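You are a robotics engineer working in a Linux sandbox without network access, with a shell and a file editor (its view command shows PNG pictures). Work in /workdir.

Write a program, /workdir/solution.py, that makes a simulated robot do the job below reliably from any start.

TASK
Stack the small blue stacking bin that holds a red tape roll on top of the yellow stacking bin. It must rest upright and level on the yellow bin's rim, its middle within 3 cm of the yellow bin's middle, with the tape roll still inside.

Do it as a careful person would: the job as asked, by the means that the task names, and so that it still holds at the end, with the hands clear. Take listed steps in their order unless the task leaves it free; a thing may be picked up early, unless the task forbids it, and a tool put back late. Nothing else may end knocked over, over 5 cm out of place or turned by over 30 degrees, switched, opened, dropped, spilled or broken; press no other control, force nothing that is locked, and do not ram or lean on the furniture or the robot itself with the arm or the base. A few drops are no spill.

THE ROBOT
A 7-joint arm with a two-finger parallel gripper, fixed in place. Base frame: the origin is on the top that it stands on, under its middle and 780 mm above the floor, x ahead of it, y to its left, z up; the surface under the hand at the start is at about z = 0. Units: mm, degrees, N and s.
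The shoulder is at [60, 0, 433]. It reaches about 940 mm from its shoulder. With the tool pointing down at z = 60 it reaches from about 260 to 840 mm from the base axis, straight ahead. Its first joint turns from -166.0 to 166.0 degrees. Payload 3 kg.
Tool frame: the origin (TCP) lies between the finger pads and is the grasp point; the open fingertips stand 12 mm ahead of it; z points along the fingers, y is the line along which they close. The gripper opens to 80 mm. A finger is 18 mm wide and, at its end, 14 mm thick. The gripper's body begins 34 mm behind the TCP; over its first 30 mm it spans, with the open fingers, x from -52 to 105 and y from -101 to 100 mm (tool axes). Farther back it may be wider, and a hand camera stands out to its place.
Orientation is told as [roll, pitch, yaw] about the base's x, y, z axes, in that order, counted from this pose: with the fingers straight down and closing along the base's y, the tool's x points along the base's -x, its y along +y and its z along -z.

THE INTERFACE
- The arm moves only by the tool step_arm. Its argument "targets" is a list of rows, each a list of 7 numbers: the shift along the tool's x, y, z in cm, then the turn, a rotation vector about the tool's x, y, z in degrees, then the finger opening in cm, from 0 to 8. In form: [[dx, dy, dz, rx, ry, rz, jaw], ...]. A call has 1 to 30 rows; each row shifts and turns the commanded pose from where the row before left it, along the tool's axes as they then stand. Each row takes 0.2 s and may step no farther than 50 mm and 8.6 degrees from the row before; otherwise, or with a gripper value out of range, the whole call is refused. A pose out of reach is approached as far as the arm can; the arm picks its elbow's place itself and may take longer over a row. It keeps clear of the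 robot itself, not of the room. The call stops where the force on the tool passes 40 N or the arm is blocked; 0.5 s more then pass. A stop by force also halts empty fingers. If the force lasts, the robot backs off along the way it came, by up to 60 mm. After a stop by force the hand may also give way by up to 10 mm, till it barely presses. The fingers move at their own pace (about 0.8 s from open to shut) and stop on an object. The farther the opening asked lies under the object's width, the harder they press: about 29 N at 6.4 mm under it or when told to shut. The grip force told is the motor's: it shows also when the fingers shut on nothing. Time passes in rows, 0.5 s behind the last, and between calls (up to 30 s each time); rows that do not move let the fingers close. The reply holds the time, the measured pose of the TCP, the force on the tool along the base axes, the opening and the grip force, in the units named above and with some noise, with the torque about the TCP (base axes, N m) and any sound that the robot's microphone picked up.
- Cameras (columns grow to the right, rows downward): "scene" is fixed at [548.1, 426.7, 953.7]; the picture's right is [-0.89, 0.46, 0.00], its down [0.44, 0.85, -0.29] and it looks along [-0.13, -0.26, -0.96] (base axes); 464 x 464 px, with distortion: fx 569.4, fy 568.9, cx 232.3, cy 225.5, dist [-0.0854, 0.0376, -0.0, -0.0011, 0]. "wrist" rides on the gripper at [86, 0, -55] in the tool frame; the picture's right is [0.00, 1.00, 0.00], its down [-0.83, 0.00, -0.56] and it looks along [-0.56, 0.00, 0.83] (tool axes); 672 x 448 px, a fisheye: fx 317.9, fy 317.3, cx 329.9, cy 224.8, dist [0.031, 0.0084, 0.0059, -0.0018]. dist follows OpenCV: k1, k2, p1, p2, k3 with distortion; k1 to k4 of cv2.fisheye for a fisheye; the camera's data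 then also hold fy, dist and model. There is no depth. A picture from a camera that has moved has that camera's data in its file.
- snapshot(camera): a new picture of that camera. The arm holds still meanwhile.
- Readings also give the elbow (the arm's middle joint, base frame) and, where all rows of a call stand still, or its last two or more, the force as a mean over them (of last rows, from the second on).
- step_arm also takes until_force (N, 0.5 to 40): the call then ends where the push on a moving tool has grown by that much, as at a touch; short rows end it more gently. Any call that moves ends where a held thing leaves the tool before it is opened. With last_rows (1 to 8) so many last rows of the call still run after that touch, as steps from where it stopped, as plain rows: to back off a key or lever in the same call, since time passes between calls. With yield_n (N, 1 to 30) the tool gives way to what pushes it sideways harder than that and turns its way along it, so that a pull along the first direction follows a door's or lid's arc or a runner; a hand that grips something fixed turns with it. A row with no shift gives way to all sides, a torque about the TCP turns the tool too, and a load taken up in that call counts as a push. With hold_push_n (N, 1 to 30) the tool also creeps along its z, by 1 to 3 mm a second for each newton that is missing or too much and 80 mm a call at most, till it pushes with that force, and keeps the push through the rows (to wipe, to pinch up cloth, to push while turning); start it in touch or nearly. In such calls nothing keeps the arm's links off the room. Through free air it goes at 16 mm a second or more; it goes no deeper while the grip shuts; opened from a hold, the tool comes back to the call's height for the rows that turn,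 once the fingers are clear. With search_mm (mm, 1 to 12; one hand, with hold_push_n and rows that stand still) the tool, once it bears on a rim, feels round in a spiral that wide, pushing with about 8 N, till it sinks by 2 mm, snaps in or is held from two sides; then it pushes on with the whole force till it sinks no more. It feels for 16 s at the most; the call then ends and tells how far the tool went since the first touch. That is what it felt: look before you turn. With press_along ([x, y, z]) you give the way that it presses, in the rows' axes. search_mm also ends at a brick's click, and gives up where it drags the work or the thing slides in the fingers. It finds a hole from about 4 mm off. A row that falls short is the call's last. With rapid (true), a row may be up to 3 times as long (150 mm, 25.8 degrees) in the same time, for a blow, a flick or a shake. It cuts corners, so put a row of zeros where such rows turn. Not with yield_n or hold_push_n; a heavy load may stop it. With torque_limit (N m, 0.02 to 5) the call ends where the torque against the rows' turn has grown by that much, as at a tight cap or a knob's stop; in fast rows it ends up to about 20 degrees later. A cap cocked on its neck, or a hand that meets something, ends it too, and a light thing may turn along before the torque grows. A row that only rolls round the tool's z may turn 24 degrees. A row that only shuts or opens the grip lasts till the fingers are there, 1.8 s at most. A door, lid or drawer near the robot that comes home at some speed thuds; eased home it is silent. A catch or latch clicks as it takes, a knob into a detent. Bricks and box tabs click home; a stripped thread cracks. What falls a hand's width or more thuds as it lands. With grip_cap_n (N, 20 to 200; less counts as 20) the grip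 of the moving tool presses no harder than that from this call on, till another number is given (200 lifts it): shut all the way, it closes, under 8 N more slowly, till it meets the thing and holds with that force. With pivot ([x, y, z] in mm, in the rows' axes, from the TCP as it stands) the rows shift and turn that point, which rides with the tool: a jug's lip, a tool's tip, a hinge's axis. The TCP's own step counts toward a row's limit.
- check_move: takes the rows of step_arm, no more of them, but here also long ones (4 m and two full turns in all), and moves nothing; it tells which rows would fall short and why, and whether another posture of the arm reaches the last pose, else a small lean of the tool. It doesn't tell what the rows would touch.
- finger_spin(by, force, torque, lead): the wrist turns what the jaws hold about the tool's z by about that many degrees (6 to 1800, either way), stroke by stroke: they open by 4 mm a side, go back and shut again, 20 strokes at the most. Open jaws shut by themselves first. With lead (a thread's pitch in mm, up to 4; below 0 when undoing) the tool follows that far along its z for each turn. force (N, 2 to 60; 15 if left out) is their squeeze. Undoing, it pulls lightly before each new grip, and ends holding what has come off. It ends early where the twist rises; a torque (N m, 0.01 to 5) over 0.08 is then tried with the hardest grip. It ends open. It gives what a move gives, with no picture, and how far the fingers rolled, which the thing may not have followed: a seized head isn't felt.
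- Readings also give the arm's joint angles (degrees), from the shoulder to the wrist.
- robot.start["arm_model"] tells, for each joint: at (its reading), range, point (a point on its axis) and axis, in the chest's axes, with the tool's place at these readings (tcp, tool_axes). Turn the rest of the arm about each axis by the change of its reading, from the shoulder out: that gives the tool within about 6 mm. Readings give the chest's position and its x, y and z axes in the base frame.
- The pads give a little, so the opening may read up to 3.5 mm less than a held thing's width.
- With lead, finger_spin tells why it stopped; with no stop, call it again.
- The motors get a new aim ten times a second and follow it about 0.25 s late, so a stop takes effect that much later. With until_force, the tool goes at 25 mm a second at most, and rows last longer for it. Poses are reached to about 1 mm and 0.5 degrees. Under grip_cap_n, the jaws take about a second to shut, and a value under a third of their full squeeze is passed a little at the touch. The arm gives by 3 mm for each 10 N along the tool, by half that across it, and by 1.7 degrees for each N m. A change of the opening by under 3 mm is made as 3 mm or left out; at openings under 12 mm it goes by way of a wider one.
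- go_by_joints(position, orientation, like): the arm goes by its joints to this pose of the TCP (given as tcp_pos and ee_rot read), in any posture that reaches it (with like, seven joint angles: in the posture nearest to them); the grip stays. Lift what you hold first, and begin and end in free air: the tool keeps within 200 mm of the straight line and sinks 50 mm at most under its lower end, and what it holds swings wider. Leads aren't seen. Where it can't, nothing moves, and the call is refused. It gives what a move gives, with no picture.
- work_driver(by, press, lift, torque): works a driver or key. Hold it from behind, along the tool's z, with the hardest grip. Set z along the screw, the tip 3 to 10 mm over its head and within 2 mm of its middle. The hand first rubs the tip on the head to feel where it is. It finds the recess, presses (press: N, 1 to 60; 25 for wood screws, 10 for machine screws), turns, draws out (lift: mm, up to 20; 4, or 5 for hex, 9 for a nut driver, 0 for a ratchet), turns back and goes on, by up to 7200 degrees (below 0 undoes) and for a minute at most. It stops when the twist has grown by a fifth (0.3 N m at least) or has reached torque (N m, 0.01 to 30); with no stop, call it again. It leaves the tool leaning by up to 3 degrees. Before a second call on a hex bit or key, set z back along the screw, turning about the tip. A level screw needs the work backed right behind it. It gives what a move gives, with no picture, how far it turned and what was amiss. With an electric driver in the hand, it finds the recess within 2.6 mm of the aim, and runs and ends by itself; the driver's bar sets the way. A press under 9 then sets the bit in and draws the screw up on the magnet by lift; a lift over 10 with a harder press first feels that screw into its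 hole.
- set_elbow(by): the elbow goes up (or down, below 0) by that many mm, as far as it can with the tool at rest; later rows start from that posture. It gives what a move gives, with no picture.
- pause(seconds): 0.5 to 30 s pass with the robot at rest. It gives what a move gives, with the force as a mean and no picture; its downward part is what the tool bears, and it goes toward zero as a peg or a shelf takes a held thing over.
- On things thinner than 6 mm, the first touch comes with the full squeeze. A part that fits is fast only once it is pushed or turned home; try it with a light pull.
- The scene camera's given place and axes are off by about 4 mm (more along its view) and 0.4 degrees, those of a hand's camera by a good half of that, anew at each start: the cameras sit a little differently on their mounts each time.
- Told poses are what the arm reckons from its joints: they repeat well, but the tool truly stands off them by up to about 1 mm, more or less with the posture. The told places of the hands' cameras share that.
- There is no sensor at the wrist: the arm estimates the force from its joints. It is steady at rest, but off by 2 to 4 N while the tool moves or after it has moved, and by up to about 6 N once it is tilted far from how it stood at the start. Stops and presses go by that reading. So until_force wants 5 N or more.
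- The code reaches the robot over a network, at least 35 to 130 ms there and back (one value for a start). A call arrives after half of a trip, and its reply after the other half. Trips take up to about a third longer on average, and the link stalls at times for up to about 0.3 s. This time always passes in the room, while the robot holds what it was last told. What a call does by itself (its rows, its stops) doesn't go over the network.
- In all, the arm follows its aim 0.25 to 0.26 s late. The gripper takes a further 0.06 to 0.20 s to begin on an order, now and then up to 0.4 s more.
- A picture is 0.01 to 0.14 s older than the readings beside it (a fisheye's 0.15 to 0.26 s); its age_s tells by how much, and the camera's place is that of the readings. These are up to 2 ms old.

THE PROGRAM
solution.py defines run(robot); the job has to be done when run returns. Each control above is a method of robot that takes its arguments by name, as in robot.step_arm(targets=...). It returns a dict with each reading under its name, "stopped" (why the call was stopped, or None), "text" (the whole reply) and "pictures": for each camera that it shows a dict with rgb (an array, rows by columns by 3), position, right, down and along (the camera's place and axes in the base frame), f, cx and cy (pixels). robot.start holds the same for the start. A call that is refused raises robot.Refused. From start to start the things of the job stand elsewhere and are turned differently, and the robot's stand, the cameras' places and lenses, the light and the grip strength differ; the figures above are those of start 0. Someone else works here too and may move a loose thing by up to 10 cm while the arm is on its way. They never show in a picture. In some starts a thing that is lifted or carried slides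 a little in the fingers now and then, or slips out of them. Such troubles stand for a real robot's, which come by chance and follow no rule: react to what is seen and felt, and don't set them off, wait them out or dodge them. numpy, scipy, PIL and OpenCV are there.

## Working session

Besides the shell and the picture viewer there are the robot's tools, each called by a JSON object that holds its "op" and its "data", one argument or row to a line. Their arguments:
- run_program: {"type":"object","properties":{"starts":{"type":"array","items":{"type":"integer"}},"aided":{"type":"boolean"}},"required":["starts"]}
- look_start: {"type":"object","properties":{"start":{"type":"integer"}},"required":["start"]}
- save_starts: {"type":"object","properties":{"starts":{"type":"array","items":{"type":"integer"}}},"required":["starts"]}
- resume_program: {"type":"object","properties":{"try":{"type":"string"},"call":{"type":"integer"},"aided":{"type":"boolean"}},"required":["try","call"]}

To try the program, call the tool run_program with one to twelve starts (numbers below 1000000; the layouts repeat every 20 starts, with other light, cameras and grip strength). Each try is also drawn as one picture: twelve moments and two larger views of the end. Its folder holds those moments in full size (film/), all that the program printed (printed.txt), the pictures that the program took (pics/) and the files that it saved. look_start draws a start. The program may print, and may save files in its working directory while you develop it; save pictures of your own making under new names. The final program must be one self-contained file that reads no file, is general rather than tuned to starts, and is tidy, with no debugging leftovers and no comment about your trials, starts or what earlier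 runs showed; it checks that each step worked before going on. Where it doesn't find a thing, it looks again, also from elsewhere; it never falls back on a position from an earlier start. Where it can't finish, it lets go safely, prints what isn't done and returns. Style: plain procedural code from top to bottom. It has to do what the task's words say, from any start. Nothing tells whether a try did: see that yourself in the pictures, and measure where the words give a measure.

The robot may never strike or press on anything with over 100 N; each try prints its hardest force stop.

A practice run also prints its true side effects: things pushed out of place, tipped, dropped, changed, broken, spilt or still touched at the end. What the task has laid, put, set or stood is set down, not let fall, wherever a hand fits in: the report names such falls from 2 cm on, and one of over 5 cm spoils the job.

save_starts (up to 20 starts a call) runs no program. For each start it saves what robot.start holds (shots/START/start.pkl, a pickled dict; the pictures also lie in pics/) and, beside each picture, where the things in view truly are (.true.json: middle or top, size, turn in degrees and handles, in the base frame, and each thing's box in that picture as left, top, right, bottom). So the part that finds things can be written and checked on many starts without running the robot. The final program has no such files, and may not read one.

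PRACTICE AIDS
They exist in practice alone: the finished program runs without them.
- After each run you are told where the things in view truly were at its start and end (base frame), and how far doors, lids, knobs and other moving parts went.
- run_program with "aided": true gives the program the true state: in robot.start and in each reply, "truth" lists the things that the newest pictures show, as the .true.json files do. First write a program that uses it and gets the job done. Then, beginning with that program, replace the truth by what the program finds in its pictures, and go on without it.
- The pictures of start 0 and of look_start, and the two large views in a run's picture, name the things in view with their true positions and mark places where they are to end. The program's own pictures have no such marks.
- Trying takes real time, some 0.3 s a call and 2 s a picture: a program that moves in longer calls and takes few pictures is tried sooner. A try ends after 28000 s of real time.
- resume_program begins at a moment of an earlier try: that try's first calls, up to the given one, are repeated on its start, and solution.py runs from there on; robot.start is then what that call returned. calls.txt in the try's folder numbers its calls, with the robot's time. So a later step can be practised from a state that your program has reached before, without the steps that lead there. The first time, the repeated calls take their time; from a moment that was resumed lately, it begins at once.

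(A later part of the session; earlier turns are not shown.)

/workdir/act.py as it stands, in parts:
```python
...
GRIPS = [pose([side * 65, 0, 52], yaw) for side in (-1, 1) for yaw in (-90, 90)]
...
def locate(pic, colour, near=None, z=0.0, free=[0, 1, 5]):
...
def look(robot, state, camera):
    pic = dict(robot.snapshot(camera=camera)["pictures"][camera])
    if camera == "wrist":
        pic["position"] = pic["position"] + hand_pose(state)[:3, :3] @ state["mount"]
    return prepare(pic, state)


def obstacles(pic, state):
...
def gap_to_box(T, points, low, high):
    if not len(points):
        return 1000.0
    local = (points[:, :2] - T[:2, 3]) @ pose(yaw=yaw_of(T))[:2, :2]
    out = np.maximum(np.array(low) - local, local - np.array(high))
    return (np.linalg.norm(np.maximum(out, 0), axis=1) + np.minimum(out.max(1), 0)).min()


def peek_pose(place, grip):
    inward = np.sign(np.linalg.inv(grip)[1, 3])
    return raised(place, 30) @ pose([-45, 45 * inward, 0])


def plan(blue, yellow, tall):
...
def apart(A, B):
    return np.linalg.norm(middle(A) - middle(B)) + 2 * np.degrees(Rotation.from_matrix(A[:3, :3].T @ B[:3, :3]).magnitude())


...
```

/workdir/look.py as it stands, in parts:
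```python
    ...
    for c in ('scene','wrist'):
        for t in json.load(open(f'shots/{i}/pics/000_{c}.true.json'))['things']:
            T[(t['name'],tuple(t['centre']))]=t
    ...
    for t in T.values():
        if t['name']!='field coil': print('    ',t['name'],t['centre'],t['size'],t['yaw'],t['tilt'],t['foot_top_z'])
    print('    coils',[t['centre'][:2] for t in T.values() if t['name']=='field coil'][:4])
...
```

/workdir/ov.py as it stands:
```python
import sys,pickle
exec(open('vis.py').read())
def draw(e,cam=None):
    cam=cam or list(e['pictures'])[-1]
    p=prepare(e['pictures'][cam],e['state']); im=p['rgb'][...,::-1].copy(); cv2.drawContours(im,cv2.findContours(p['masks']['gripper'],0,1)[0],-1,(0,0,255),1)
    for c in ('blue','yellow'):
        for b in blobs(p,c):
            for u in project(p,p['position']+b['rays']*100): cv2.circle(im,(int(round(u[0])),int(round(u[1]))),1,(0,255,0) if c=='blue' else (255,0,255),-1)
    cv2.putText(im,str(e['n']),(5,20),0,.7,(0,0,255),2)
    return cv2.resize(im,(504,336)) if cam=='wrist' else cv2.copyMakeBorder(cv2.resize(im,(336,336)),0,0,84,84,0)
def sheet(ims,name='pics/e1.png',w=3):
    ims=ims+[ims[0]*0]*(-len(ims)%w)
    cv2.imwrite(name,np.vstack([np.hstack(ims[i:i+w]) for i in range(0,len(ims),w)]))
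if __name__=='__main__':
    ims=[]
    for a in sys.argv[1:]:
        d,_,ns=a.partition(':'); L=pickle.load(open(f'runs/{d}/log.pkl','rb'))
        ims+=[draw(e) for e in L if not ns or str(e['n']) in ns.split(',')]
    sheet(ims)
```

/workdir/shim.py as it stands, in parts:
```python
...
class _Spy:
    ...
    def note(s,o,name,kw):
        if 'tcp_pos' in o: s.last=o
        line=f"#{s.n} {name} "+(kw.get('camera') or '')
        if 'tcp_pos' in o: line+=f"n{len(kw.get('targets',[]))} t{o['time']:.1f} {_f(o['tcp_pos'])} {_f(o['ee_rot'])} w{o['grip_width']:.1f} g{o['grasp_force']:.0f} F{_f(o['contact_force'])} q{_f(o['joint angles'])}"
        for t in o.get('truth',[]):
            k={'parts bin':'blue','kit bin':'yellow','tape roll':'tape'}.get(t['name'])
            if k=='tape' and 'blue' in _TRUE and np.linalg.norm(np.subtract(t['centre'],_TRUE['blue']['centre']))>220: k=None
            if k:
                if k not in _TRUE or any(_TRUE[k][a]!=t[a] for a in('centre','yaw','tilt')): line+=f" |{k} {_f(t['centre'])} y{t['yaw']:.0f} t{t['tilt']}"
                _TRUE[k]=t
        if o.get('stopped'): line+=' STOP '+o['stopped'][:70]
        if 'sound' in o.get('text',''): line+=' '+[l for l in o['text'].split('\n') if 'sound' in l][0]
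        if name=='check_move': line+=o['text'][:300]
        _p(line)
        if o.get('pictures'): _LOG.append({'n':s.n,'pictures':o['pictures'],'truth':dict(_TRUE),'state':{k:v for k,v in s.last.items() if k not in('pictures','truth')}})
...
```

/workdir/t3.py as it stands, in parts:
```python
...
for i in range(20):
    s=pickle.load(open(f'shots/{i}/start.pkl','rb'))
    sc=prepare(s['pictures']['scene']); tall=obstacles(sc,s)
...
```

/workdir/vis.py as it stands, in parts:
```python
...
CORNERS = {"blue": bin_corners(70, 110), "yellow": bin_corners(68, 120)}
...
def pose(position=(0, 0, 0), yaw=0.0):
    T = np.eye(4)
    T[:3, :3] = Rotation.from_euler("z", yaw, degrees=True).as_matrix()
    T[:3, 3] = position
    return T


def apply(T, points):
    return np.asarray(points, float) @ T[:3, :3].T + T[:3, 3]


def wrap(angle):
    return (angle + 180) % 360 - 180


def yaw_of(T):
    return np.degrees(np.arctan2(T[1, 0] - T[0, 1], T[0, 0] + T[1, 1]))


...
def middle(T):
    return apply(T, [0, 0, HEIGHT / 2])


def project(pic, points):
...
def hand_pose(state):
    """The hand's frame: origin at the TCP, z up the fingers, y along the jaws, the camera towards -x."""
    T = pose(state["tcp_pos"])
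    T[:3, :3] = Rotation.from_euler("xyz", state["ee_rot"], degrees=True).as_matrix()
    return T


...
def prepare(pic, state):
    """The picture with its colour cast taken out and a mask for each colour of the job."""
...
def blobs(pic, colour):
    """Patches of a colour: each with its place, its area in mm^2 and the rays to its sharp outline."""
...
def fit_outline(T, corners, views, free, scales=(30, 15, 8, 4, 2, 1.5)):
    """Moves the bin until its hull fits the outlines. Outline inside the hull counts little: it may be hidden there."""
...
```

```bash
cd /workdir && cat > t5.py <<'E'
exec(open('vis.py').read()); exec(open('act.py').read())
import pickle,os,json,sys
def _p(*a): global last; last=a
ids=sorted(int(d) for d in os.listdir('shots'))
ims={}
for i in sorted(ids,key=lambda i:(i%20,i)):
    s=pickle.load(open(f'shots/{i}/start.pkl','rb'))
    tr={}
    for c in('scene','wrist'):
        for t in json.load(open(f'shots/{i}/pics/000_{c}.true.json'))['things']: tr.setdefault(t['name'],t)
    sc=prepare(s['pictures']['scene'],s); wr=prepare(s['pictures']['wrist'],s); tall=obstacles(sc,s)
    line=f"{i:3d} L{i%20:2d}"
    T={}
    for c,n in(('blue','parts bin'),('yellow','kit bin')):
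        t=tr[n]; T[c]=pose([*t['centre'][:2],0],t['yaw'])
        for p in(sc,wr):
            f=locate(p,c)
            line+= " |  --          " if f is None else f" |{np.linalg.norm(middle(f['pose'])-t['centre']):3.0f} {wrap(yaw_of(f['pose'])-t['yaw']):4.0f} m{f['matched']:.2f}"
    g,f=plan(T['blue'],T['yellow'],tall)
    print(line,last[2][0],round(last[3]),last[4],last[5][:8])
    im=sc['rgb'][...,::-1].copy()
    for p in project(sc,np.c_[tall,np.full(len(tall),20)]): cv2.circle(im,tuple(int(v) for v in p),1,(0,0,255),-1)
    pl=T['yellow']@pose([0,0,75],f)@g
    for X,c in((T['blue']@g,(0,255,0)),(pl,(255,0,255)),(peek_pose(pl,g),(255,255,0))):
        q=apply(X,[(-105,-101,0),(-105,101,0),(52,101,0),(52,-101,0)]); q[:,2]=20
        cv2.polylines(im,[project(sc,q).astype(np.int32)],True,c,1)
    cv2.putText(im,str(i),(5,30),0,1,(0,255,0),2)
    ims[i]=cv2.resize(im,(250,250),interpolation=cv2.INTER_AREA)
sel=[i for L in(1,9,13,17,19) for i in ids if i%20==L]
L=[ims[i] for i in sel]; L+=[L[0]*0]*(-len(L)%7)
cv2.imwrite('pics/e1.png',np.vstack([np.hstack(L[r:r+7]) for r in range(0,len(L),7)]))
E
python t5.py
```

```text
  0 L 0 |  7    0 m1.00 |  --           |  8    0 m1.00 |  2   -0 m1.00 -65.0 90 180 gap 139 
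 40 L 0 |  3    0 m1.00 |  2    0 m0.98 |  3   -0 m1.00 |  3    0 m1.00 -65.0 90 180 gap 208 
 60 L 0 | 10    0 m0.82 |  --           |  7    0 m1.00 |  2    0 m0.96 -65.0 90 180 gap 164 
  1 L 1 |  2    0 m1.00 |  6   -1 m0.94 |  3    0 m1.00 |  5   -0 m0.83 65.0 -90 0 gap 8 fi
 41 L 1 |  5   -0 m1.00 |  --           |  4   -0 m1.00 |  6   -0 m0.91 65.0 -90 0 gap -1 f
 61 L 1 |  5   -0 m1.00 |  --           |  6   -0 m1.00 |  2   -1 m0.87 65.0 -90 0 gap -9 f
 81 L 1 |  5    0 m0.75 |  --           |  8    0 m0.83 |  1   -0 m0.86 65.0 -90 0 gap 58 f
101 L 1 |  7   -0 m1.00 |  5   -0 m0.95 |  6   -0 m1.00 |  3   -1 m1.00 65.0 -90 0 gap 48 f
121 L 1 |  2   -0 m1.00 |  5   -0 m1.00 |  4   -0 m1.00 |  6   -0 m1.00 65.0 -90 0 gap 67 f
141 L 1 | 14   -0 m1.00 |  3    0 m1.00 | 15   -0 m1.00 |  6   -0 m0.87 65.0 -90 0 gap 10 f
161 L 1 |  3   -0 m1.00 |  4    0 m1.00 |  3   -0 m1.00 |  5   -0 m0.87 65.0 -90 0 gap -4 f
  2 L 2 |  6   -0 m1.00 |  2    0 m1.00 |  5   -1 m1.00 |  2   -0 m0.93 65.0 90 0 gap 105 
 42 L 2 |  7   -0 m1.00 |819 -180 m0.63 |  7   -0 m1.00 |  4   -1 m0.86 65.0 90 0 gap 112 
 62 L 2 |  5   -0 m1.00 |  3   -0 m0.87 |  7   -0 m1.00 |  2   -1 m0.84 65.0 90 0 gap 110 
  3 L 3 |  6   -0 m1.00 |  3   -0 m1.00 |  5   -0 m1.00 |  1   -0 m1.00 -65.0 90 0 gap 112 
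 43 L 3 |  6   -0 m0.86 |  5   -0 m1.00 |  4   -0 m1.00 |  5    0 m1.00 -65.0 90 0 gap 121 
 63 L 3 | 18    0 m0.93 |  3    0 m0.99 | 16    0 m1.00 |  4    1 m1.00 -65.0 90 0 gap 1000
  4 L 4 |  8    0 m1.00 |  4    0 m1.00 |  7   -0 m1.00 | 14    1 m1.00 -65.0 90 0 gap 1000
 44 L 4 |  6   -0 m1.00 |  1    0 m0.99 |  6   -1 m1.00 |  2   -0 m0.79 -65.0 90 0 gap 209 
 64 L 4 | 11    0 m1.00 |  2    0 m1.00 | 10   -0 m1.00 |  4    2 m1.00 -65.0 90 0 gap 1000
  5 L 5 | 11    0 m1.00 |  1   -0 m1.00 | 12    1 m1.00 |  1    0 m1.00 -65.0 -90 180 gap 1000
 45 L 5 |  7    0 m1.00 |  4    0 m0.99 |  8    1 m0.89 |  1    1 m1.00 -65.0 -90 180 gap 119 
 65 L 5 |  2    0 m0.71 |  1    0 m1.00 |  3 -179 m0.61 |  2    0 m1.00 -65.0 -90 180 gap 119 
  6 L 6 |  4   -0 m1.00 |  4   -0 m0.91 |  3   -0 m1.00 |  1   -0 m0.99 -65.0 90 0 gap 83 f
 46 L 6 |  2   -0 m0.98 |  --           |  2   -0 m1.00 |  6   -0 m1.00 -65.0 90 0 gap 86 f
 66 L 6 |  4    0 m1.00 |  5    0 m0.96 |  5   -0 m1.00 |  8   -0 m0.99 -65.0 -90 0 gap 1000
  7 L 7 |  3   -0 m1.00 |  1   -0 m0.93 |  3   -0 m0.72 |  2   -0 m1.00 65.0 -90 0 gap 151 
 47 L 7 |  5   -0 m1.00 |  1   -0 m1.00 |  5   -0 m1.00 |  3   -0 m1.00 65.0 -90 0 gap 140 
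 67 L 7 |  8   -0 m1.00 |  3   -0 m0.82 |  9   -1 m1.00 |  4   -0 m0.90 65.0 -90 0 gap 154 
  8 L 8 |  1   -0 m1.00 |  --           |  4    0 m1.00 |  1    1 m0.99 -65.0 90 0 gap 280 
 48 L 8 | 15   -0 m1.00 |  --           | 12    1 m1.00 |  3    1 m1.00 -65.0 90 0 gap 273 
 68 L 8 |  7    0 m1.00 |  4   -0 m1.00 |  5    1 m0.99 | 20 -180 m0.78 -65.0 90 0 gap 263 
  9 L 9 |  7   -0 m1.00 |  5   -0 m1.00 |  6   -0 m1.00 | 10   -1 m1.00 -65.0 90 180 gap 63 f
 49 L 9 |  5   -0 m1.00 |  3   -0 m1.00 |  6   -0 m1.00 |  6   -0 m1.00 -65.0 90 180 gap 32 f
 69 L 9 |  9    1 m1.00 |  4   -0 m0.99 | 13    1 m1.00 |  2    0 m1.00 -65.0 90 180 gap 21 f
 89 L 9 |  7    0 m1.00 |  --           |  6    0 m1.00 |  3    1 m1.00 -65.0 90 180 gap 44 f
109 L 9 |  4   -0 m1.00 |  --           |  6    0 m1.00 |  9   -0 m1.00 -65.0 90 180 gap 42 f
129 L 9 |  2    0 m1.00 |  1    0 m1.00 |  2    0 m1.00 |  4   -1 m1.00 -65.0 90 180 gap 60 f
149 L 9 | 11   -0 m1.00 |  3    0 m0.98 | 12    0 m1.00 |  3    0 m0.77 -65.0 90 180 gap 48 f
 10 L10 |  4   -0 m1.00 |  2   -0 m0.99 |  3    0 m1.00 |  3    0 m0.94 -65.0 90 0 gap 108 
 50 L10 |  4    1 m1.00 |  2   -0 m1.00 |  1    0 m0.91 |  --           -65.0 90 0 gap 110 
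 70 L10 |  4    0 m1.00 |  2    0 m1.00 |  3    0 m1.00 |  4    0 m0.93 -65.0 -90 0 gap 93 f
 11 L11 |  3    0 m1.00 |  4   -0 m1.00 |  1    0 m0.75 |  3    0 m1.00 -65.0 -90 0 gap 226 
 51 L11 |  1   -0 m1.00 |  --           |  2   -0 m1.00 |  6    1 m0.89 -65.0 -90 0 gap 145 
 71 L11 |  2   -0 m0.81 |  3   -0 m1.00 |  4   -0 m1.00 |  3    0 m0.88 -65.0 -90 0 gap 156 
 12 L12 | 14   -0 m1.00 |  2   -0 m1.00 | 13    0 m1.00 |  5   -0 m1.00 65.0 90 0 gap 208 
 52 L12 |  4    0 m1.00 |  2    0 m1.00 |  5    0 m1.00 |  --           65.0 90 0 gap 1000
 72 L12 |  3    0 m1.00 |  5   -0 m1.00 |  4    1 m1.00 |  5   -0 m0.96 65.0 90 0 gap 201 
 13 L13 |  6    0 m1.00 |  4   -0 m1.00 |  6    0 m1.00 |  --           -65.0 90 0 gap 82 f
 53 L13 |  1   -0 m1.00 |  1   -0 m0.82 |  6   -0 m1.00 |  2    0 m0.99 -65.0 -90 0 gap 111 
 73 L13 |  1    0 m1.00 |  3    0 m0.84 |  5    0 m1.00 |  3    0 m1.00 -65.0 90 0 gap 101 
 93 L13 |  7   -0 m1.00 |  --           |  8   -0 m1.00 |  --           -65.0 90 0 gap 81 f
113 L13 |  6    0 m1.00 |  3   -0 m0.83 |  3   -0 m1.00 |  --           -65.0 -90 0 gap 66 f
133 L13 |  5   -0 m1.00 |  3   -1 m0.85 |  5   -0 m1.00 |  7    0 m0.89 -65.0 90 0 gap 77 f
 14 L14 |  2    0 m1.00 |  --           |  3   -0 m1.00 |  3    0 m0.85 65.0 -90 0 gap 136 
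 54 L14 |  9    0 m1.00 |  2   -0 m1.00 |  8   -0 m1.00 |  4   -0 m0.99 65.0 -90 0 gap 121 
 74 L14 |  3    0 m1.00 |  1   -0 m0.67 |  3   -0 m1.00 |  1   -1 m0.82 65.0 -90 0 gap 84 f
 15 L15 |  3   -0 m1.00 |  7    0 m1.00 |  4    0 m0.77 |  4    0 m1.00 65.0 90 0 gap 1000
 55 L15 |  7    0 m1.00 |  2    0 m1.00 |  7    0 m0.95 |  2   -0 m1.00 65.0 90 0 gap 1000
 75 L15 |  3    0 m1.00 |  --           |  4    0 m1.00 |  6   -0 m1.00 65.0 90 0 gap 1000
 16 L16 | 11   -0 m0.96 |  2    0 m1.00 | 12    0 m1.00 |  4    0 m0.87 -65.0 -90 0 gap 164 
 56 L16 |  4   -0 m1.00 |  1   -0 m1.00 |  4    0 m1.00 |  6   -0 m1.00 -65.0 -90 0 gap 154 
 76 L16 |  2   -0 m1.00 |  3   -0 m0.89 |  1   -0 m1.00 |  2   -1 m0.81 -65.0 -90 0 gap 171 
 17 L17 |  7   -0 m1.00 |  4   -0 m0.88 |  5    1 m1.00 |  7   -0 m1.00 65.0 -90 0 gap 69 f
 57 L17 |  7    0 m1.00 |  9    0 m0.92 |  4    1 m1.00 |  5    0 m0.99 65.0 -90 0 gap 77 f
 77 L17 | 10   -0 m1.00 |  5   -0 m0.72 | 10    1 m1.00 |  5   -0 m1.00 65.0 -90 0 gap 82 f
 97 L17 |  6    0 m1.00 |  5   -0 m1.00 |  8    0 m1.00 |  --           65.0 -90 0 gap 83 f
117 L17 |  7   -0 m1.00 |  --           |  6    1 m1.00 |  --           65.0 -90 0 gap 76 f
137 L17 |  9    0 m1.00 |  2   -0 m0.72 |  8    1 m1.00 |  2    0 m0.64 65.0 -90 0 gap 79 f
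157 L17 |  8    0 m0.88 |  1   -0 m1.00 |  4    1 m1.00 |  4    0 m1.00 65.0 -90 0 gap 75 f
 18 L18 |  3   -0 m1.00 |  --           |  3   -1 m1.00 |  --           65.0 90 0 gap 105 
 58 L18 | 14   -0 m1.00 |  1    0 m0.95 | 15   -1 m0.85 |  2   -1 m1.00 65.0 90 0 gap 101 
 78 L18 |  4    0 m1.00 |  3    0 m1.00 |  4   -0 m1.00 |  --           65.0 90 0 gap 88 f
 19 L19 |  8   -1 m1.00 |  3   -0 m0.88 |  4   -1 m0.94 |  7   -0 m0.93 65.0 90 0 gap 111 
 59 L19 | 12   -0 m1.00 |  2   -0 m0.83 | 14   -0 m1.00 |  4   -0 m0.97 65.0 90 0 gap 105 
 79 L19 |  4    0 m1.00 |800   -1 m0.81 |  2    0 m1.00 |  4   -0 m0.80 65.0 90 0 gap 74 f
 99 L19 |  5   -0 m1.00 |  --           |  7   -0 m1.00 |  6    0 m0.76 -65.0 90 0 gap 82 f
119 L19 | 10   -0 m1.00 |  5   -0 m1.00 |  9   -0 m1.00 |  4   -0 m1.00 65.0 90 0 gap 112 
139 L19 |  2   -0 m1.00 |  1   -0 m1.00 |  3   -0 m1.00 |  2   -0 m1.00 65.0 90 0 gap 69 f
159 L19 |  4    0 m1.00 |  1   -0 m0.99 |  4   -0 m1.00 |  1   -0 m0.99 65.0 90 0 gap 118 
```

View /workdir/pics/e1.png

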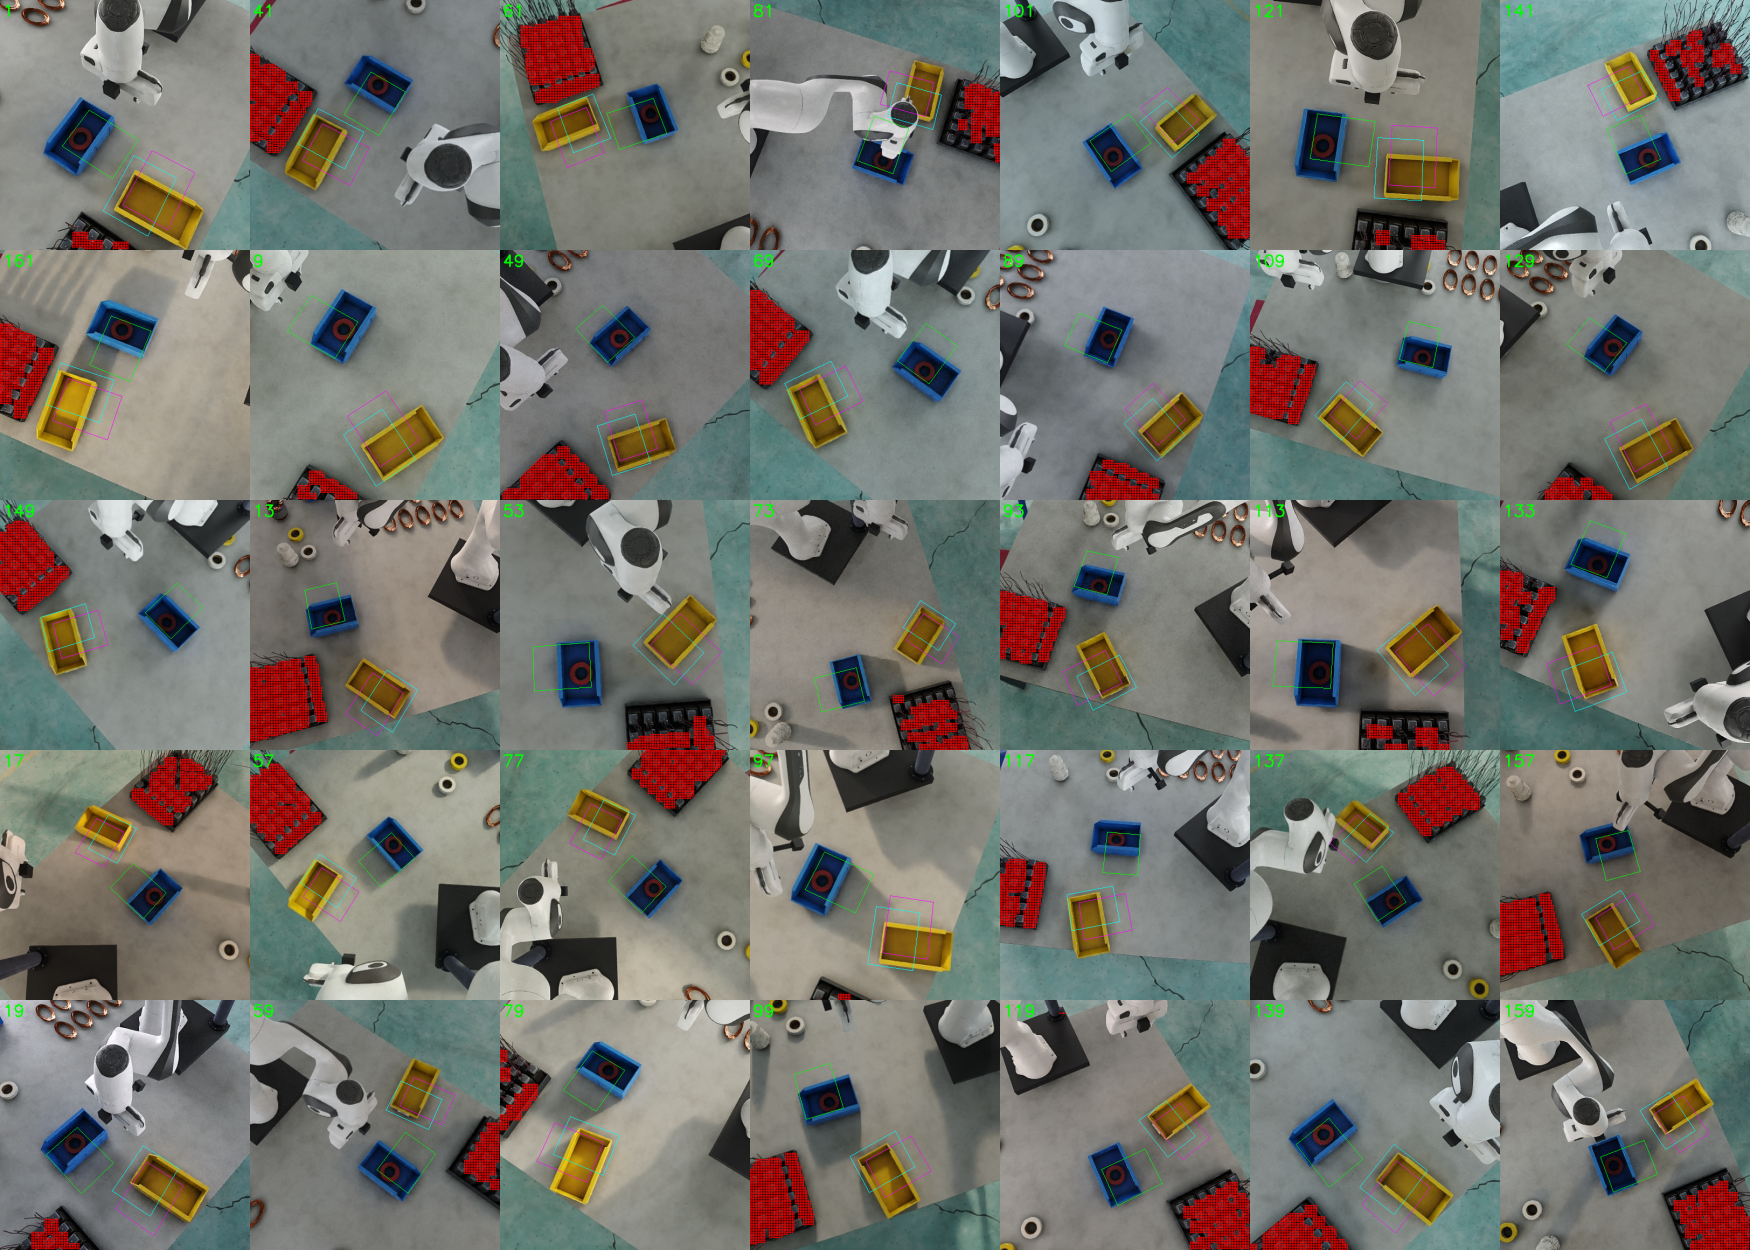

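```bash
cd /workdir && python - <<'E'
exec(open('vis.py').read())
import pickle
ims=[]
for i in (17,57,77,97,19,139,121,113):
    s=pickle.load(open(f'shots/{i}/start.pkl','rb')); p=s['pictures']['scene']
    im=np.clip(p['rgb'][...,::-1]*1.4,0,255).astype(np.uint8).copy()
    for x in range(-300,301,100):
        for y in range(-300,301,100):
            u=project(p,[x,y,0]).astype(int)
            cv2.circle(im,tuple(map(int,u)),2,(0,0,255),-1); cv2.putText(im,f'{x//100},{y//100}',(int(u[0])+2,int(u[1])),0,.35,(0,200,255),1)
    cv2.putText(im,f"{i} {p['position'].round()}",(5,20),0,.6,(0,255,0),2)
    ims.append(im)
cv2.imwrite('pics/e1.png',np.vstack([np.hstack(ims[:4]),np.hstack(ims[4:])]))
import os,json,collections
names=collections.defaultdict(list)
for d in os.listdir('shots'):
    for c in('scene','wrist'):
        for t in json.load(open(f'shots/{d}/pics/000_{c}.true.json'))['things']:
            if 'centre' in t: names[t['name'],tuple(np.round(t['size'],-1))].append((np.hypot(*t['centre'][:2]),t['foot_top_z'][1]))
for k,v in names.items():
    v=np.array(v); print(k,len(v),'r',v[:,0].min().round(),v[:,0].max().round(),'top',v[:,1].min(),v[:,1].max())
S=[pickle.load(open(f'shots/{d}/start.pkl','rb')) for d in os.listdir('shots')]
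P=np.array([s['tcp_pos'] for s in S]); print('r',np.percentile(np.hypot(*P[:,:2].T),[0,10,50,90,100]),'b',np.percentile(np.degrees(np.arctan2(P[:,1],P[:,0])),[0,10,50,90,100]),'z',np.percentile(P[:,2],[0,10,50,90,100]))
print(np.ptp([s['ee_rot'] for s in S],axis=0))
E
```

```text
('parts bin', (np.float64(140.0), np.float64(220.0), np.float64(80.0))) 160 r 430.0 702.0 top 75.0 75.0
('kit bin', (np.float64(140.0), np.float64(240.0), np.float64(80.0))) 160 r 514.0 846.0 top 75.0 75.0
('tape roll', (np.float64(80.0), np.float64(80.0), np.float64(20.0))) 186 r 170.0 838.0 top 19.0 23.0
('copper coil', (np.float64(140.0), np.float64(70.0), np.float64(20.0))) 38 r 352.0 651.0 top 16.0 16.0
('field coil', (np.float64(40.0), np.float64(40.0), np.float64(340.0))) 198 r 582.0 1044.0 top 339.0 339.0
('lacing cord cone', (np.float64(80.0), np.float64(80.0), np.float64(140.0))) 10 r 224.0 920.0 top 135.0 135.0
r [335.74283313 427.86223541 485.20920729 559.72025593 671.75088388] b [-28.13331417  -8.13280266  37.34779304  74.25221447 106.29964789] z [257.1  267.88 310.7  353.8  364.4 ]
[0.2 0.3 0.4]
```

View /workdir/pics/e1.png

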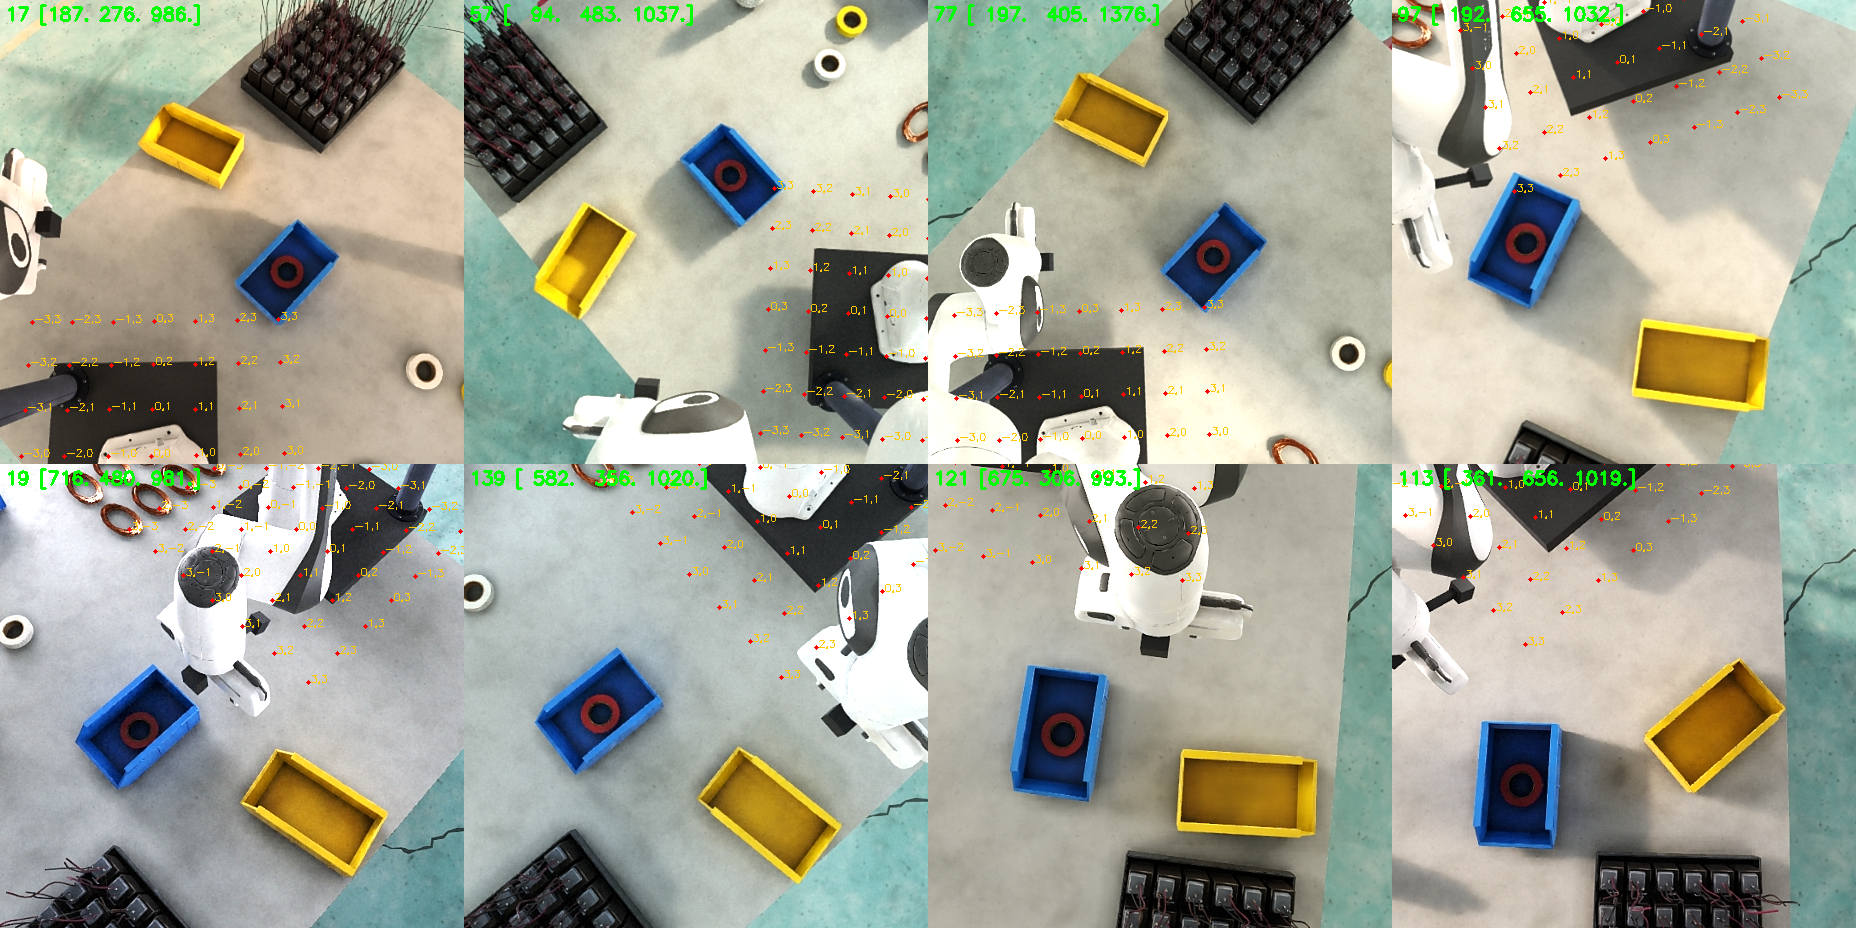

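```bash
cd /workdir && python - <<'E'
exec(open('vis.py').read()); exec(open('act.py').read())
import os,json,collections
L=collections.defaultdict(dict)
for d in os.listdir('shots'):
    for c in('scene','wrist'):
        for t in json.load(open(f'shots/{d}/pics/000_{c}.true.json'))['things']:
            if 'centre' in t: L[int(d)%20][t['name'],tuple(np.round(t['centre'][:2],-1))]=t
for l in range(20):
    ts=list(L[l].values()); b=[t for t in ts if t['name']=='parts bin'][0]; y=[t for t in ts if t['name']=='kit bin'][0]
    s=f"{l} b{b['centre'][:2]} {b['yaw']} y{y['centre'][:2]} {y['yaw']}"
    for n in('field coil','lacing cord cone','copper coil','tape roll'):
        P=np.array([t['centre'][:2] for t in ts if t['name']==n and np.linalg.norm(np.subtract(t['centre'],b['centre']))>60])
        if len(P): s+=f" |{n[:6]} "+' '.join(f"{gap_to_box(pose([*q['centre'][:2],0],q['yaw']),P,(-70,-115),(70,115)):.0f}" for q in(b,y))
    print(s)
E
cat > t6.py <<'E'
exec(open('ov.py').read().split("if __name__")[0]); exec(open('act.py').read())
import glob
for d in sorted(glob.glob('runs/00[78]_start*')):
    L=pickle.load(open(d+'/log.pkl','rb'))
    for e in L:
        st=e['state']
        if 'wrist' not in e['pictures'] or not 2<st['grip_width']<8: continue
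        p=prepare(e['pictures']['wrist'],st); H=hand_pose(st); t=e['truth']['blue']
        Tt=pose([t['centre'][0],t['centre'][1],t['centre'][2]-37.5],t['yaw'])
        g=min(GRIPS,key=lambda g:apart(H@np.linalg.inv(g),Tt)); T0=H@np.linalg.inv(g)
        B=blobs(p,'blue')
        if not B: print(d,e['n'],'none'); continue
        v=[(p,np.vstack([b['rays'] for b in B if np.linalg.norm(b['place']-T0[:2,3])<400] or [np.zeros((0,3))]))]
        if not len(v[0][1]): print(d,e['n'],'far',[b['place'] for b in B]); continue
        f=fit_outline(T0,CORNERS['blue'],v,[0,1,2,3,4,5],(8,4,2,1.5))
        R=H[:3,:3].T
        print(d[5:],e['n'],len(v[0][1]),'true-nom',(R@(middle(Tt)-middle(T0))).round(),t['tilt'],'fit-nom',(R@(middle(f['pose'])-middle(T0))).round(),(R@Rotation.from_matrix(f['pose'][:3,:3]@T0[:3,:3].T).as_rotvec(degrees=True)).round(1),f"m{f['matched']:.2f} o{f['outside']:.2f} d{f['doubt']:.1f}")
E
python t6.py | head -60; python ov.py 008_start31:4,7,11,13,18 008_start25:4,7,11,12,13,14,18
```

```text
0 b[370.0, 219.0] 0.0 y[616.0, 168.0] 156.0 |field  325 240 |copper 402 661 |tape r 320 531
1 b[628.0, 120.0] 90.0 y[688.0, 461.0] -176.0 |field  153 90 |tape r 320 614
2 b[445.0, 120.0] 90.0 y[518.0, 406.0] 109.0 |copper 403 668 |tape r 320 576
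3 b[541.0, 70.0] 90.0 y[449.0, 287.0] 73.0 |tape r 320 509
4 b[470.0, 287.0] 0.0 y[718.0, 211.0] 7.0 |copper 402 637 |tape r 320 560
5 b[488.0, 233.0] 135.0 y[342.0, 394.0] 37.0 |field  252 250
6 b[550.0, 163.0] 90.0 y[615.0, 346.0] -86.0
7 b[500.0, 235.0] 90.0 y[306.0, 483.0] 78.0 |tape r 320 565
8 b[370.0, 243.0] 0.0 y[725.0, 228.0] -94.0
9 b[470.0, 292.0] 0.0 y[844.0, 60.0] 154.0 |field  395 149 |lacing 482 658 |copper 402 818 |tape r 320 699
10 b[500.0, 236.0] 90.0 y[525.0, 444.0] -126.0 |lacing 455 612 |copper 536 748 |tape r 320 475
11 b[543.0, 120.0] 90.0 y[434.0, 407.0] 172.0 |field  180 307 |tape r 320 563
12 b[470.0, 272.0] 0.0 y[764.0, 173.0] -157.0 |field  376 245 |copper 402 664 |tape r 320 575
13 b[482.0, 511.0] 135.0 y[141.0, 675.0] -93.0 |field  111 157 |lacing 302 645 |copper 496 761 |tape r 320 633
14 b[550.0, 59.0] 90.0 y[600.0, 443.0] 113.0 |field  252 147
15 b[465.0, 70.0] 90.0 y[393.0, 331.0] -37.0 |tape r 320 534
16 b[550.0, 222.0] 90.0 y[491.0, 505.0] 117.0 |tape r 320 587
17 b[315.0, 414.0] 135.0 y[84.0, 750.0] -119.0 |tape r 320 661
18 b[240.0, 467.0] 135.0 y[2.0, 688.0] -3.0 |lacing 387 700 |copper 463 736 |tape r 320 594
19 b[635.0, 120.0] 90.0 y[508.0, 481.0] 11.0 |field  148 256 |copper 459 725 |tape r 320 656
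007_start1 7 100 true-nom [-7. -0.  0.] 0 fit-nom [-0.  0.  0.] [-0.1 -0.   0. ] m1.00 o0.00 d1000.0
007_start1 9 100 true-nom [-7. -1. -1.] 1 fit-nom [-0.  0.  0.] [-0.  -0.  -0.2] m1.00 o0.00 d1000.0
007_start1 11 107 true-nom [-8.  1. -1.] 0 fit-nom [ -9.   5. -17.] [2.  6.4 1.2] m1.00 o0.00 d1000.0
007_start1 13 91 true-nom [-8. -0. -0.] 0 fit-nom [-1.  0.  0.] [-0.  -0.1 -0.1] m1.00 o0.00 d1000.0
007_start11 7 101 true-nom [3. 1. 0.] 0 fit-nom [-0.  1. -0.] [-0.2 -0.  -0. ] m1.00 o0.00 d1000.0
007_start11 9 101 true-nom [ 3.  0. -1.] 1 fit-nom [-0.  1. -0.] [-0.2 -0.1  0. ] m1.00 o0.00 d1000.0
007_start11 11 101 true-nom [ 3.  0. -1.] 0 fit-nom [-0.  1. -0.] [-0.2 -0.1 -0.3] m1.00 o0.00 d1000.0
007_start11 13 101 true-nom [ 3.  0. -1.] 0 fit-nom [-1.  1. -0.] [-0.2 -0.1  0.1] m1.00 o0.00 d1000.0
007_start14 7 100 true-nom [-1. -0.  0.] 0 fit-nom [-0. -1. -0.] [ 0.1 -0.1  0.1] m1.00 o0.00 d1000.0
007_start14 9 101 true-nom [-2. -0. -1.] 1 fit-nom [-0. -1. -0.] [ 0.2 -0.1 -0. ] m1.00 o0.00 d1000.0
007_start14 11 101 true-nom [-2.  0. -1.] 0 fit-nom [-1. -1.  0.] [ 0.1 -0.3  0. ] m1.00 o0.00 d1000.0
007_start14 13 100 true-nom [-2.  1. -1.] 0 fit-nom [-0. -1. -0.] [ 0.2 -0.1 -0. ] m1.00 o0.00 d1000.0
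007_start17 7 111 true-nom [ 0. -1.  1.] 0 fit-nom [-16.  -0.   1.] [-1.   2.1  0.2] m1.00 o0.00 d87.3
007_start17 9 112 true-nom [-0. -0. -1.] 0 fit-nom [-15.  -0.   0.] [-1.1  1.1 -0.2] m1.00 o0.00 d117.8
007_start17 11 113 true-nom [ 0. -0.  0.] 0 fit-nom [-19.   1.   2.] [-0.6  1.7  0.3] m1.00 o0.00 d175.1
007_start17 13 113 true-nom [-0. -0. -1.] 0 fit-nom [-17.   0.   1.] [-0.7  1.8  0. ] m1.00 o0.00 d172.9
007_start18 8 99 true-nom [-2.  1.  1.] 0 fit-nom [-29.   3.  18.] [ 0.  -6.6 -2.7] m1.00 o0.00 d1000.0
007_start18 10 73 true-nom [-0.  1.  1.] 0 fit-nom [1. 5. 5.] [ 1.5  0.3 -0.2] m1.00 o0.00 d185.3
007_start18 12 87 true-nom [-2.  0.  0.] 1 fit-nom [-52.   5.  24.] [  1.4 -12.6  -2.3] m0.90 o0.00 d1000.0
007_start18 14 98 true-nom [-2.  0. -0.] 0 fit-nom [-42.   4.  20.] [-0.  -9.4 -2.8] m1.00 o0.00 d1000.0
007_start19 7 135 true-nom [4. 1. 0.] 0 fit-nom [-67.   6.  15.] [ 11.8 -11.7   2.6] m0.43 o0.00 d1000.0
007_start19 9 132 true-nom [ 3.  0. -1.] 1 fit-nom [-76. -10.  49.] [ 67.  -13.5  -0.1] m0.74 o0.00 d1000.0
007_start19 11 104 true-nom [ 3.  1. -0.] 1 fit-nom [-66.   7.  27.] [ 11.4 -12.1  -8.2] m0.90 o0.00 d1000.0
007_start19 13 104 true-nom [ 3.  0. -0.] 0 fit-nom [-68.  10.  29.] [ 27.6 -12.   -5.3] m0.93 o0.00 d1000.0
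007_start2 7 105 true-nom [ 2. -0.  1.] 0 fit-nom [-1. -1. -2.] [0.8 2.2 0.3] m1.00 o0.00 d1000.0
007_start2 9 115 true-nom [ 2. -0. -9.] 1 fit-nom [-24.  -4. -10.] [-4.8 11.2  1.4] m1.00 o0.00 d31.1
007_start2 11 105 true-nom [ 2. -0. -9.] 0 fit-nom [-43.  -7.  -9.] [-15.4   7.2   1.7] m1.00 o0.00 d191.6
007_start2 13 112 true-nom [ 1. -0. -9.] 0 fit-nom [-42.  -7.  -7.] [-13.4   7.9   1.6] m1.00 o0.00 d177.8
007_start20 7 106 true-nom [ 2. -1.  1.] 0 fit-nom [-18.  -6.   4.] [-9.9 22.7  4.5] m0.79 o0.00 d4.2
007_start20 9 104 true-nom [ 1. -1. -0.] 1 fit-nom [-29.   5.  38.] [-2.6  1.6  6.3] m0.00 o0.00 d1000.0
007_start20 11 107 true-nom [ 1.  0. -0.] 0 fit-nom [-19.  -6.   5.] [-9.3 22.7  4.3] m0.79 o0.00 d3.6
007_start20 13 106 true-nom [ 1. -1. -0.] 0 fit-nom [-19.  -6.   6.] [-8.9 22.4  4.1] m0.81 o0.00 d3.6
007_start4 7 101 true-nom [ 3. -1.  1.] 0 fit-nom [-63.   3.   9.] [ 4.7  2.2 12.9] m0.82 o0.00 d1000.0
007_start4 9 95 true-nom [ 2. -0.  0.] 1 fit-nom [-71.   3.  18.] [ 7.6  5.8 12. ] m0.65 o0.00 d1000.0
007_start4 11 106 true-nom [ 1. -0. -1.] 0 fit-nom [-64.   3.   9.] [ 4.8  2.1 12.8] m0.78 o0.00 d1000.0
007_start4 13 105 true-nom [ 2. -1. -0.] 0 fit-nom [-76.   4.  17.] [ 3.6  7.5 10.9] m0.02 o0.00 d1000.0
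007_start5 7 106 true-nom [2. 2. 2.] 0 fit-nom [-2.  1.  1.] [ 0.1  5.8 -1. ] m1.00 o0.00 d1000.0
007_start5 9 108 true-nom [2. 2. 1.] 0 fit-nom [-3.  2.  2.] [ 0.2  6.9 -0.9] m1.00 o0.00 d1000.0
007_start5 11 106 true-nom [2. 1. 0.] 0 fit-nom [-2.  1.  0.] [-0.2  5.  -0.7] m1.00 o0.00 d1000.0
007_start5 13 106 true-nom [2. 1. 1.] 0 fit-nom [-2.  1. -1.] [-0.5  3.4 -0.5] m1.00 o0.00 d1000.0
007_start7 7 101 true-nom [ 1. -1. -0.] 0 fit-nom [-0.  0.  0.] [-0. -0.  0.] m1.00 o0.00 d1000.0
007_start7 9 101 true-nom [ 1. -0. -1.] 0 fit-nom [-0.  0.  0.] [-0.1 -0.  -0. ] m1.00 o0.00 d1000.0
007_start7 11 101 true-nom [ 0. -0. -1.] 0 fit-nom [-3.  0.  1.] [-0.1 -0.6  0.1] m1.00 o0.00 d1000.0
007_start7 13 101 true-nom [ 1. -0. -2.] 0 fit-nom [-0. -0.  0.] [ 0.  -0.1 -0. ] m1.00 o0.00 d1000.0
007_start9 7 104 true-nom [2. 0. 1.] 0 fit-nom [-63.   2.  11.] [2.8 5.  9.7] m0.11 o0.00 d1000.0
007_start9 9 93 true-nom [2. 0. 0.] 1 fit-nom [-68.  -1.  12.] [2.  6.3 9.8] m0.90 o0.00 d1000.0
007_start9 11 108 true-nom [ 2. -0. -0.] 0 fit-nom [-78.  -5.  14.] [-2.   9.1  7.4] m0.82 o0.00 d1000.0
007_start9 13 110 true-nom [ 2.  0. -0.] 1 fit-nom [-73.  -1.  15.] [2.7 7.3 8.3] m0.81 o0.00 d1000.0
008_start21 7 101 true-nom [ 0. -0.  0.] 0 fit-nom [-0. -2. -0.] [ 0.2 -0.1  0. ] m1.00 o0.00 d1000.0
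008_start21 9 100 true-nom [-0.  0. -0.] 0 fit-nom [-0. -1. -0.] [ 0.2 -0.1 -0.1] m1.00 o0.00 d1000.0
008_start21 11 96 true-nom [-0.  0. -0.] 0 fit-nom [-5. -1.  1.] [-0.  -1.  -0.2] m1.00 o0.00 d1000.0
008_start21 13 91 true-nom [ 1. -0.  0.] 1 fit-nom [-2. -1.  0.] [ 0.1 -0.3 -0.1] m1.00 o0.00 d1000.0
008_start23 7 97 true-nom [ 1. -1.  1.] 0 fit-nom [-66.  -9.  29.] [-15.8 -11.5   7.5] m0.95 o0.00 d1000.0
008_start23 9 93 true-nom [ 1. -1.  0.] 1 fit-nom [-24.   8.  32.] [-0.2  2.1  6.6] m0.00 o0.00 d1000.0
008_start23 11 105 true-nom [ 1. -1.  0.] 0 fit-nom [-54.  -2.  26.] [ -1.9 -11.5   9.8] m0.76 o0.00 d1000.0
008_start23 13 103 true-nom [1. 0. 1.] 0 fit-nom [-68. -10.  33.] [-33.6 -12.5   4. ] m0.96 o0.00 d1000.0
008_start24 7 104 true-nom [-1. -0.  0.] 0 fit-nom [-8. -9. 37.] [-8.1 -0.3 -0.1] m0.87 o0.00 d2.8
008_start24 9 103 true-nom [-2. -0. -1.] 1 fit-nom [-9. -9. 35.] [-8.2  1.  -0.1] m0.85 o0.00 d2.5
008_start24 11 104 true-nom [-2. -1. -1.] 0 fit-nom [-9. -8. 34.] [-8.5  2.9  0.5] m0.86 o0.00 d2.9
008_start24 13 104 true-nom [-2. -0. -1.] 1 fit-nom [-8. -9. 37.] [-7.9 -0.4 -0.4] m0.85 o0.00 d2.4Exception ignored on flushing sys.stdout:
BrokenPipeError: [Errno 32] Broken pipe
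```

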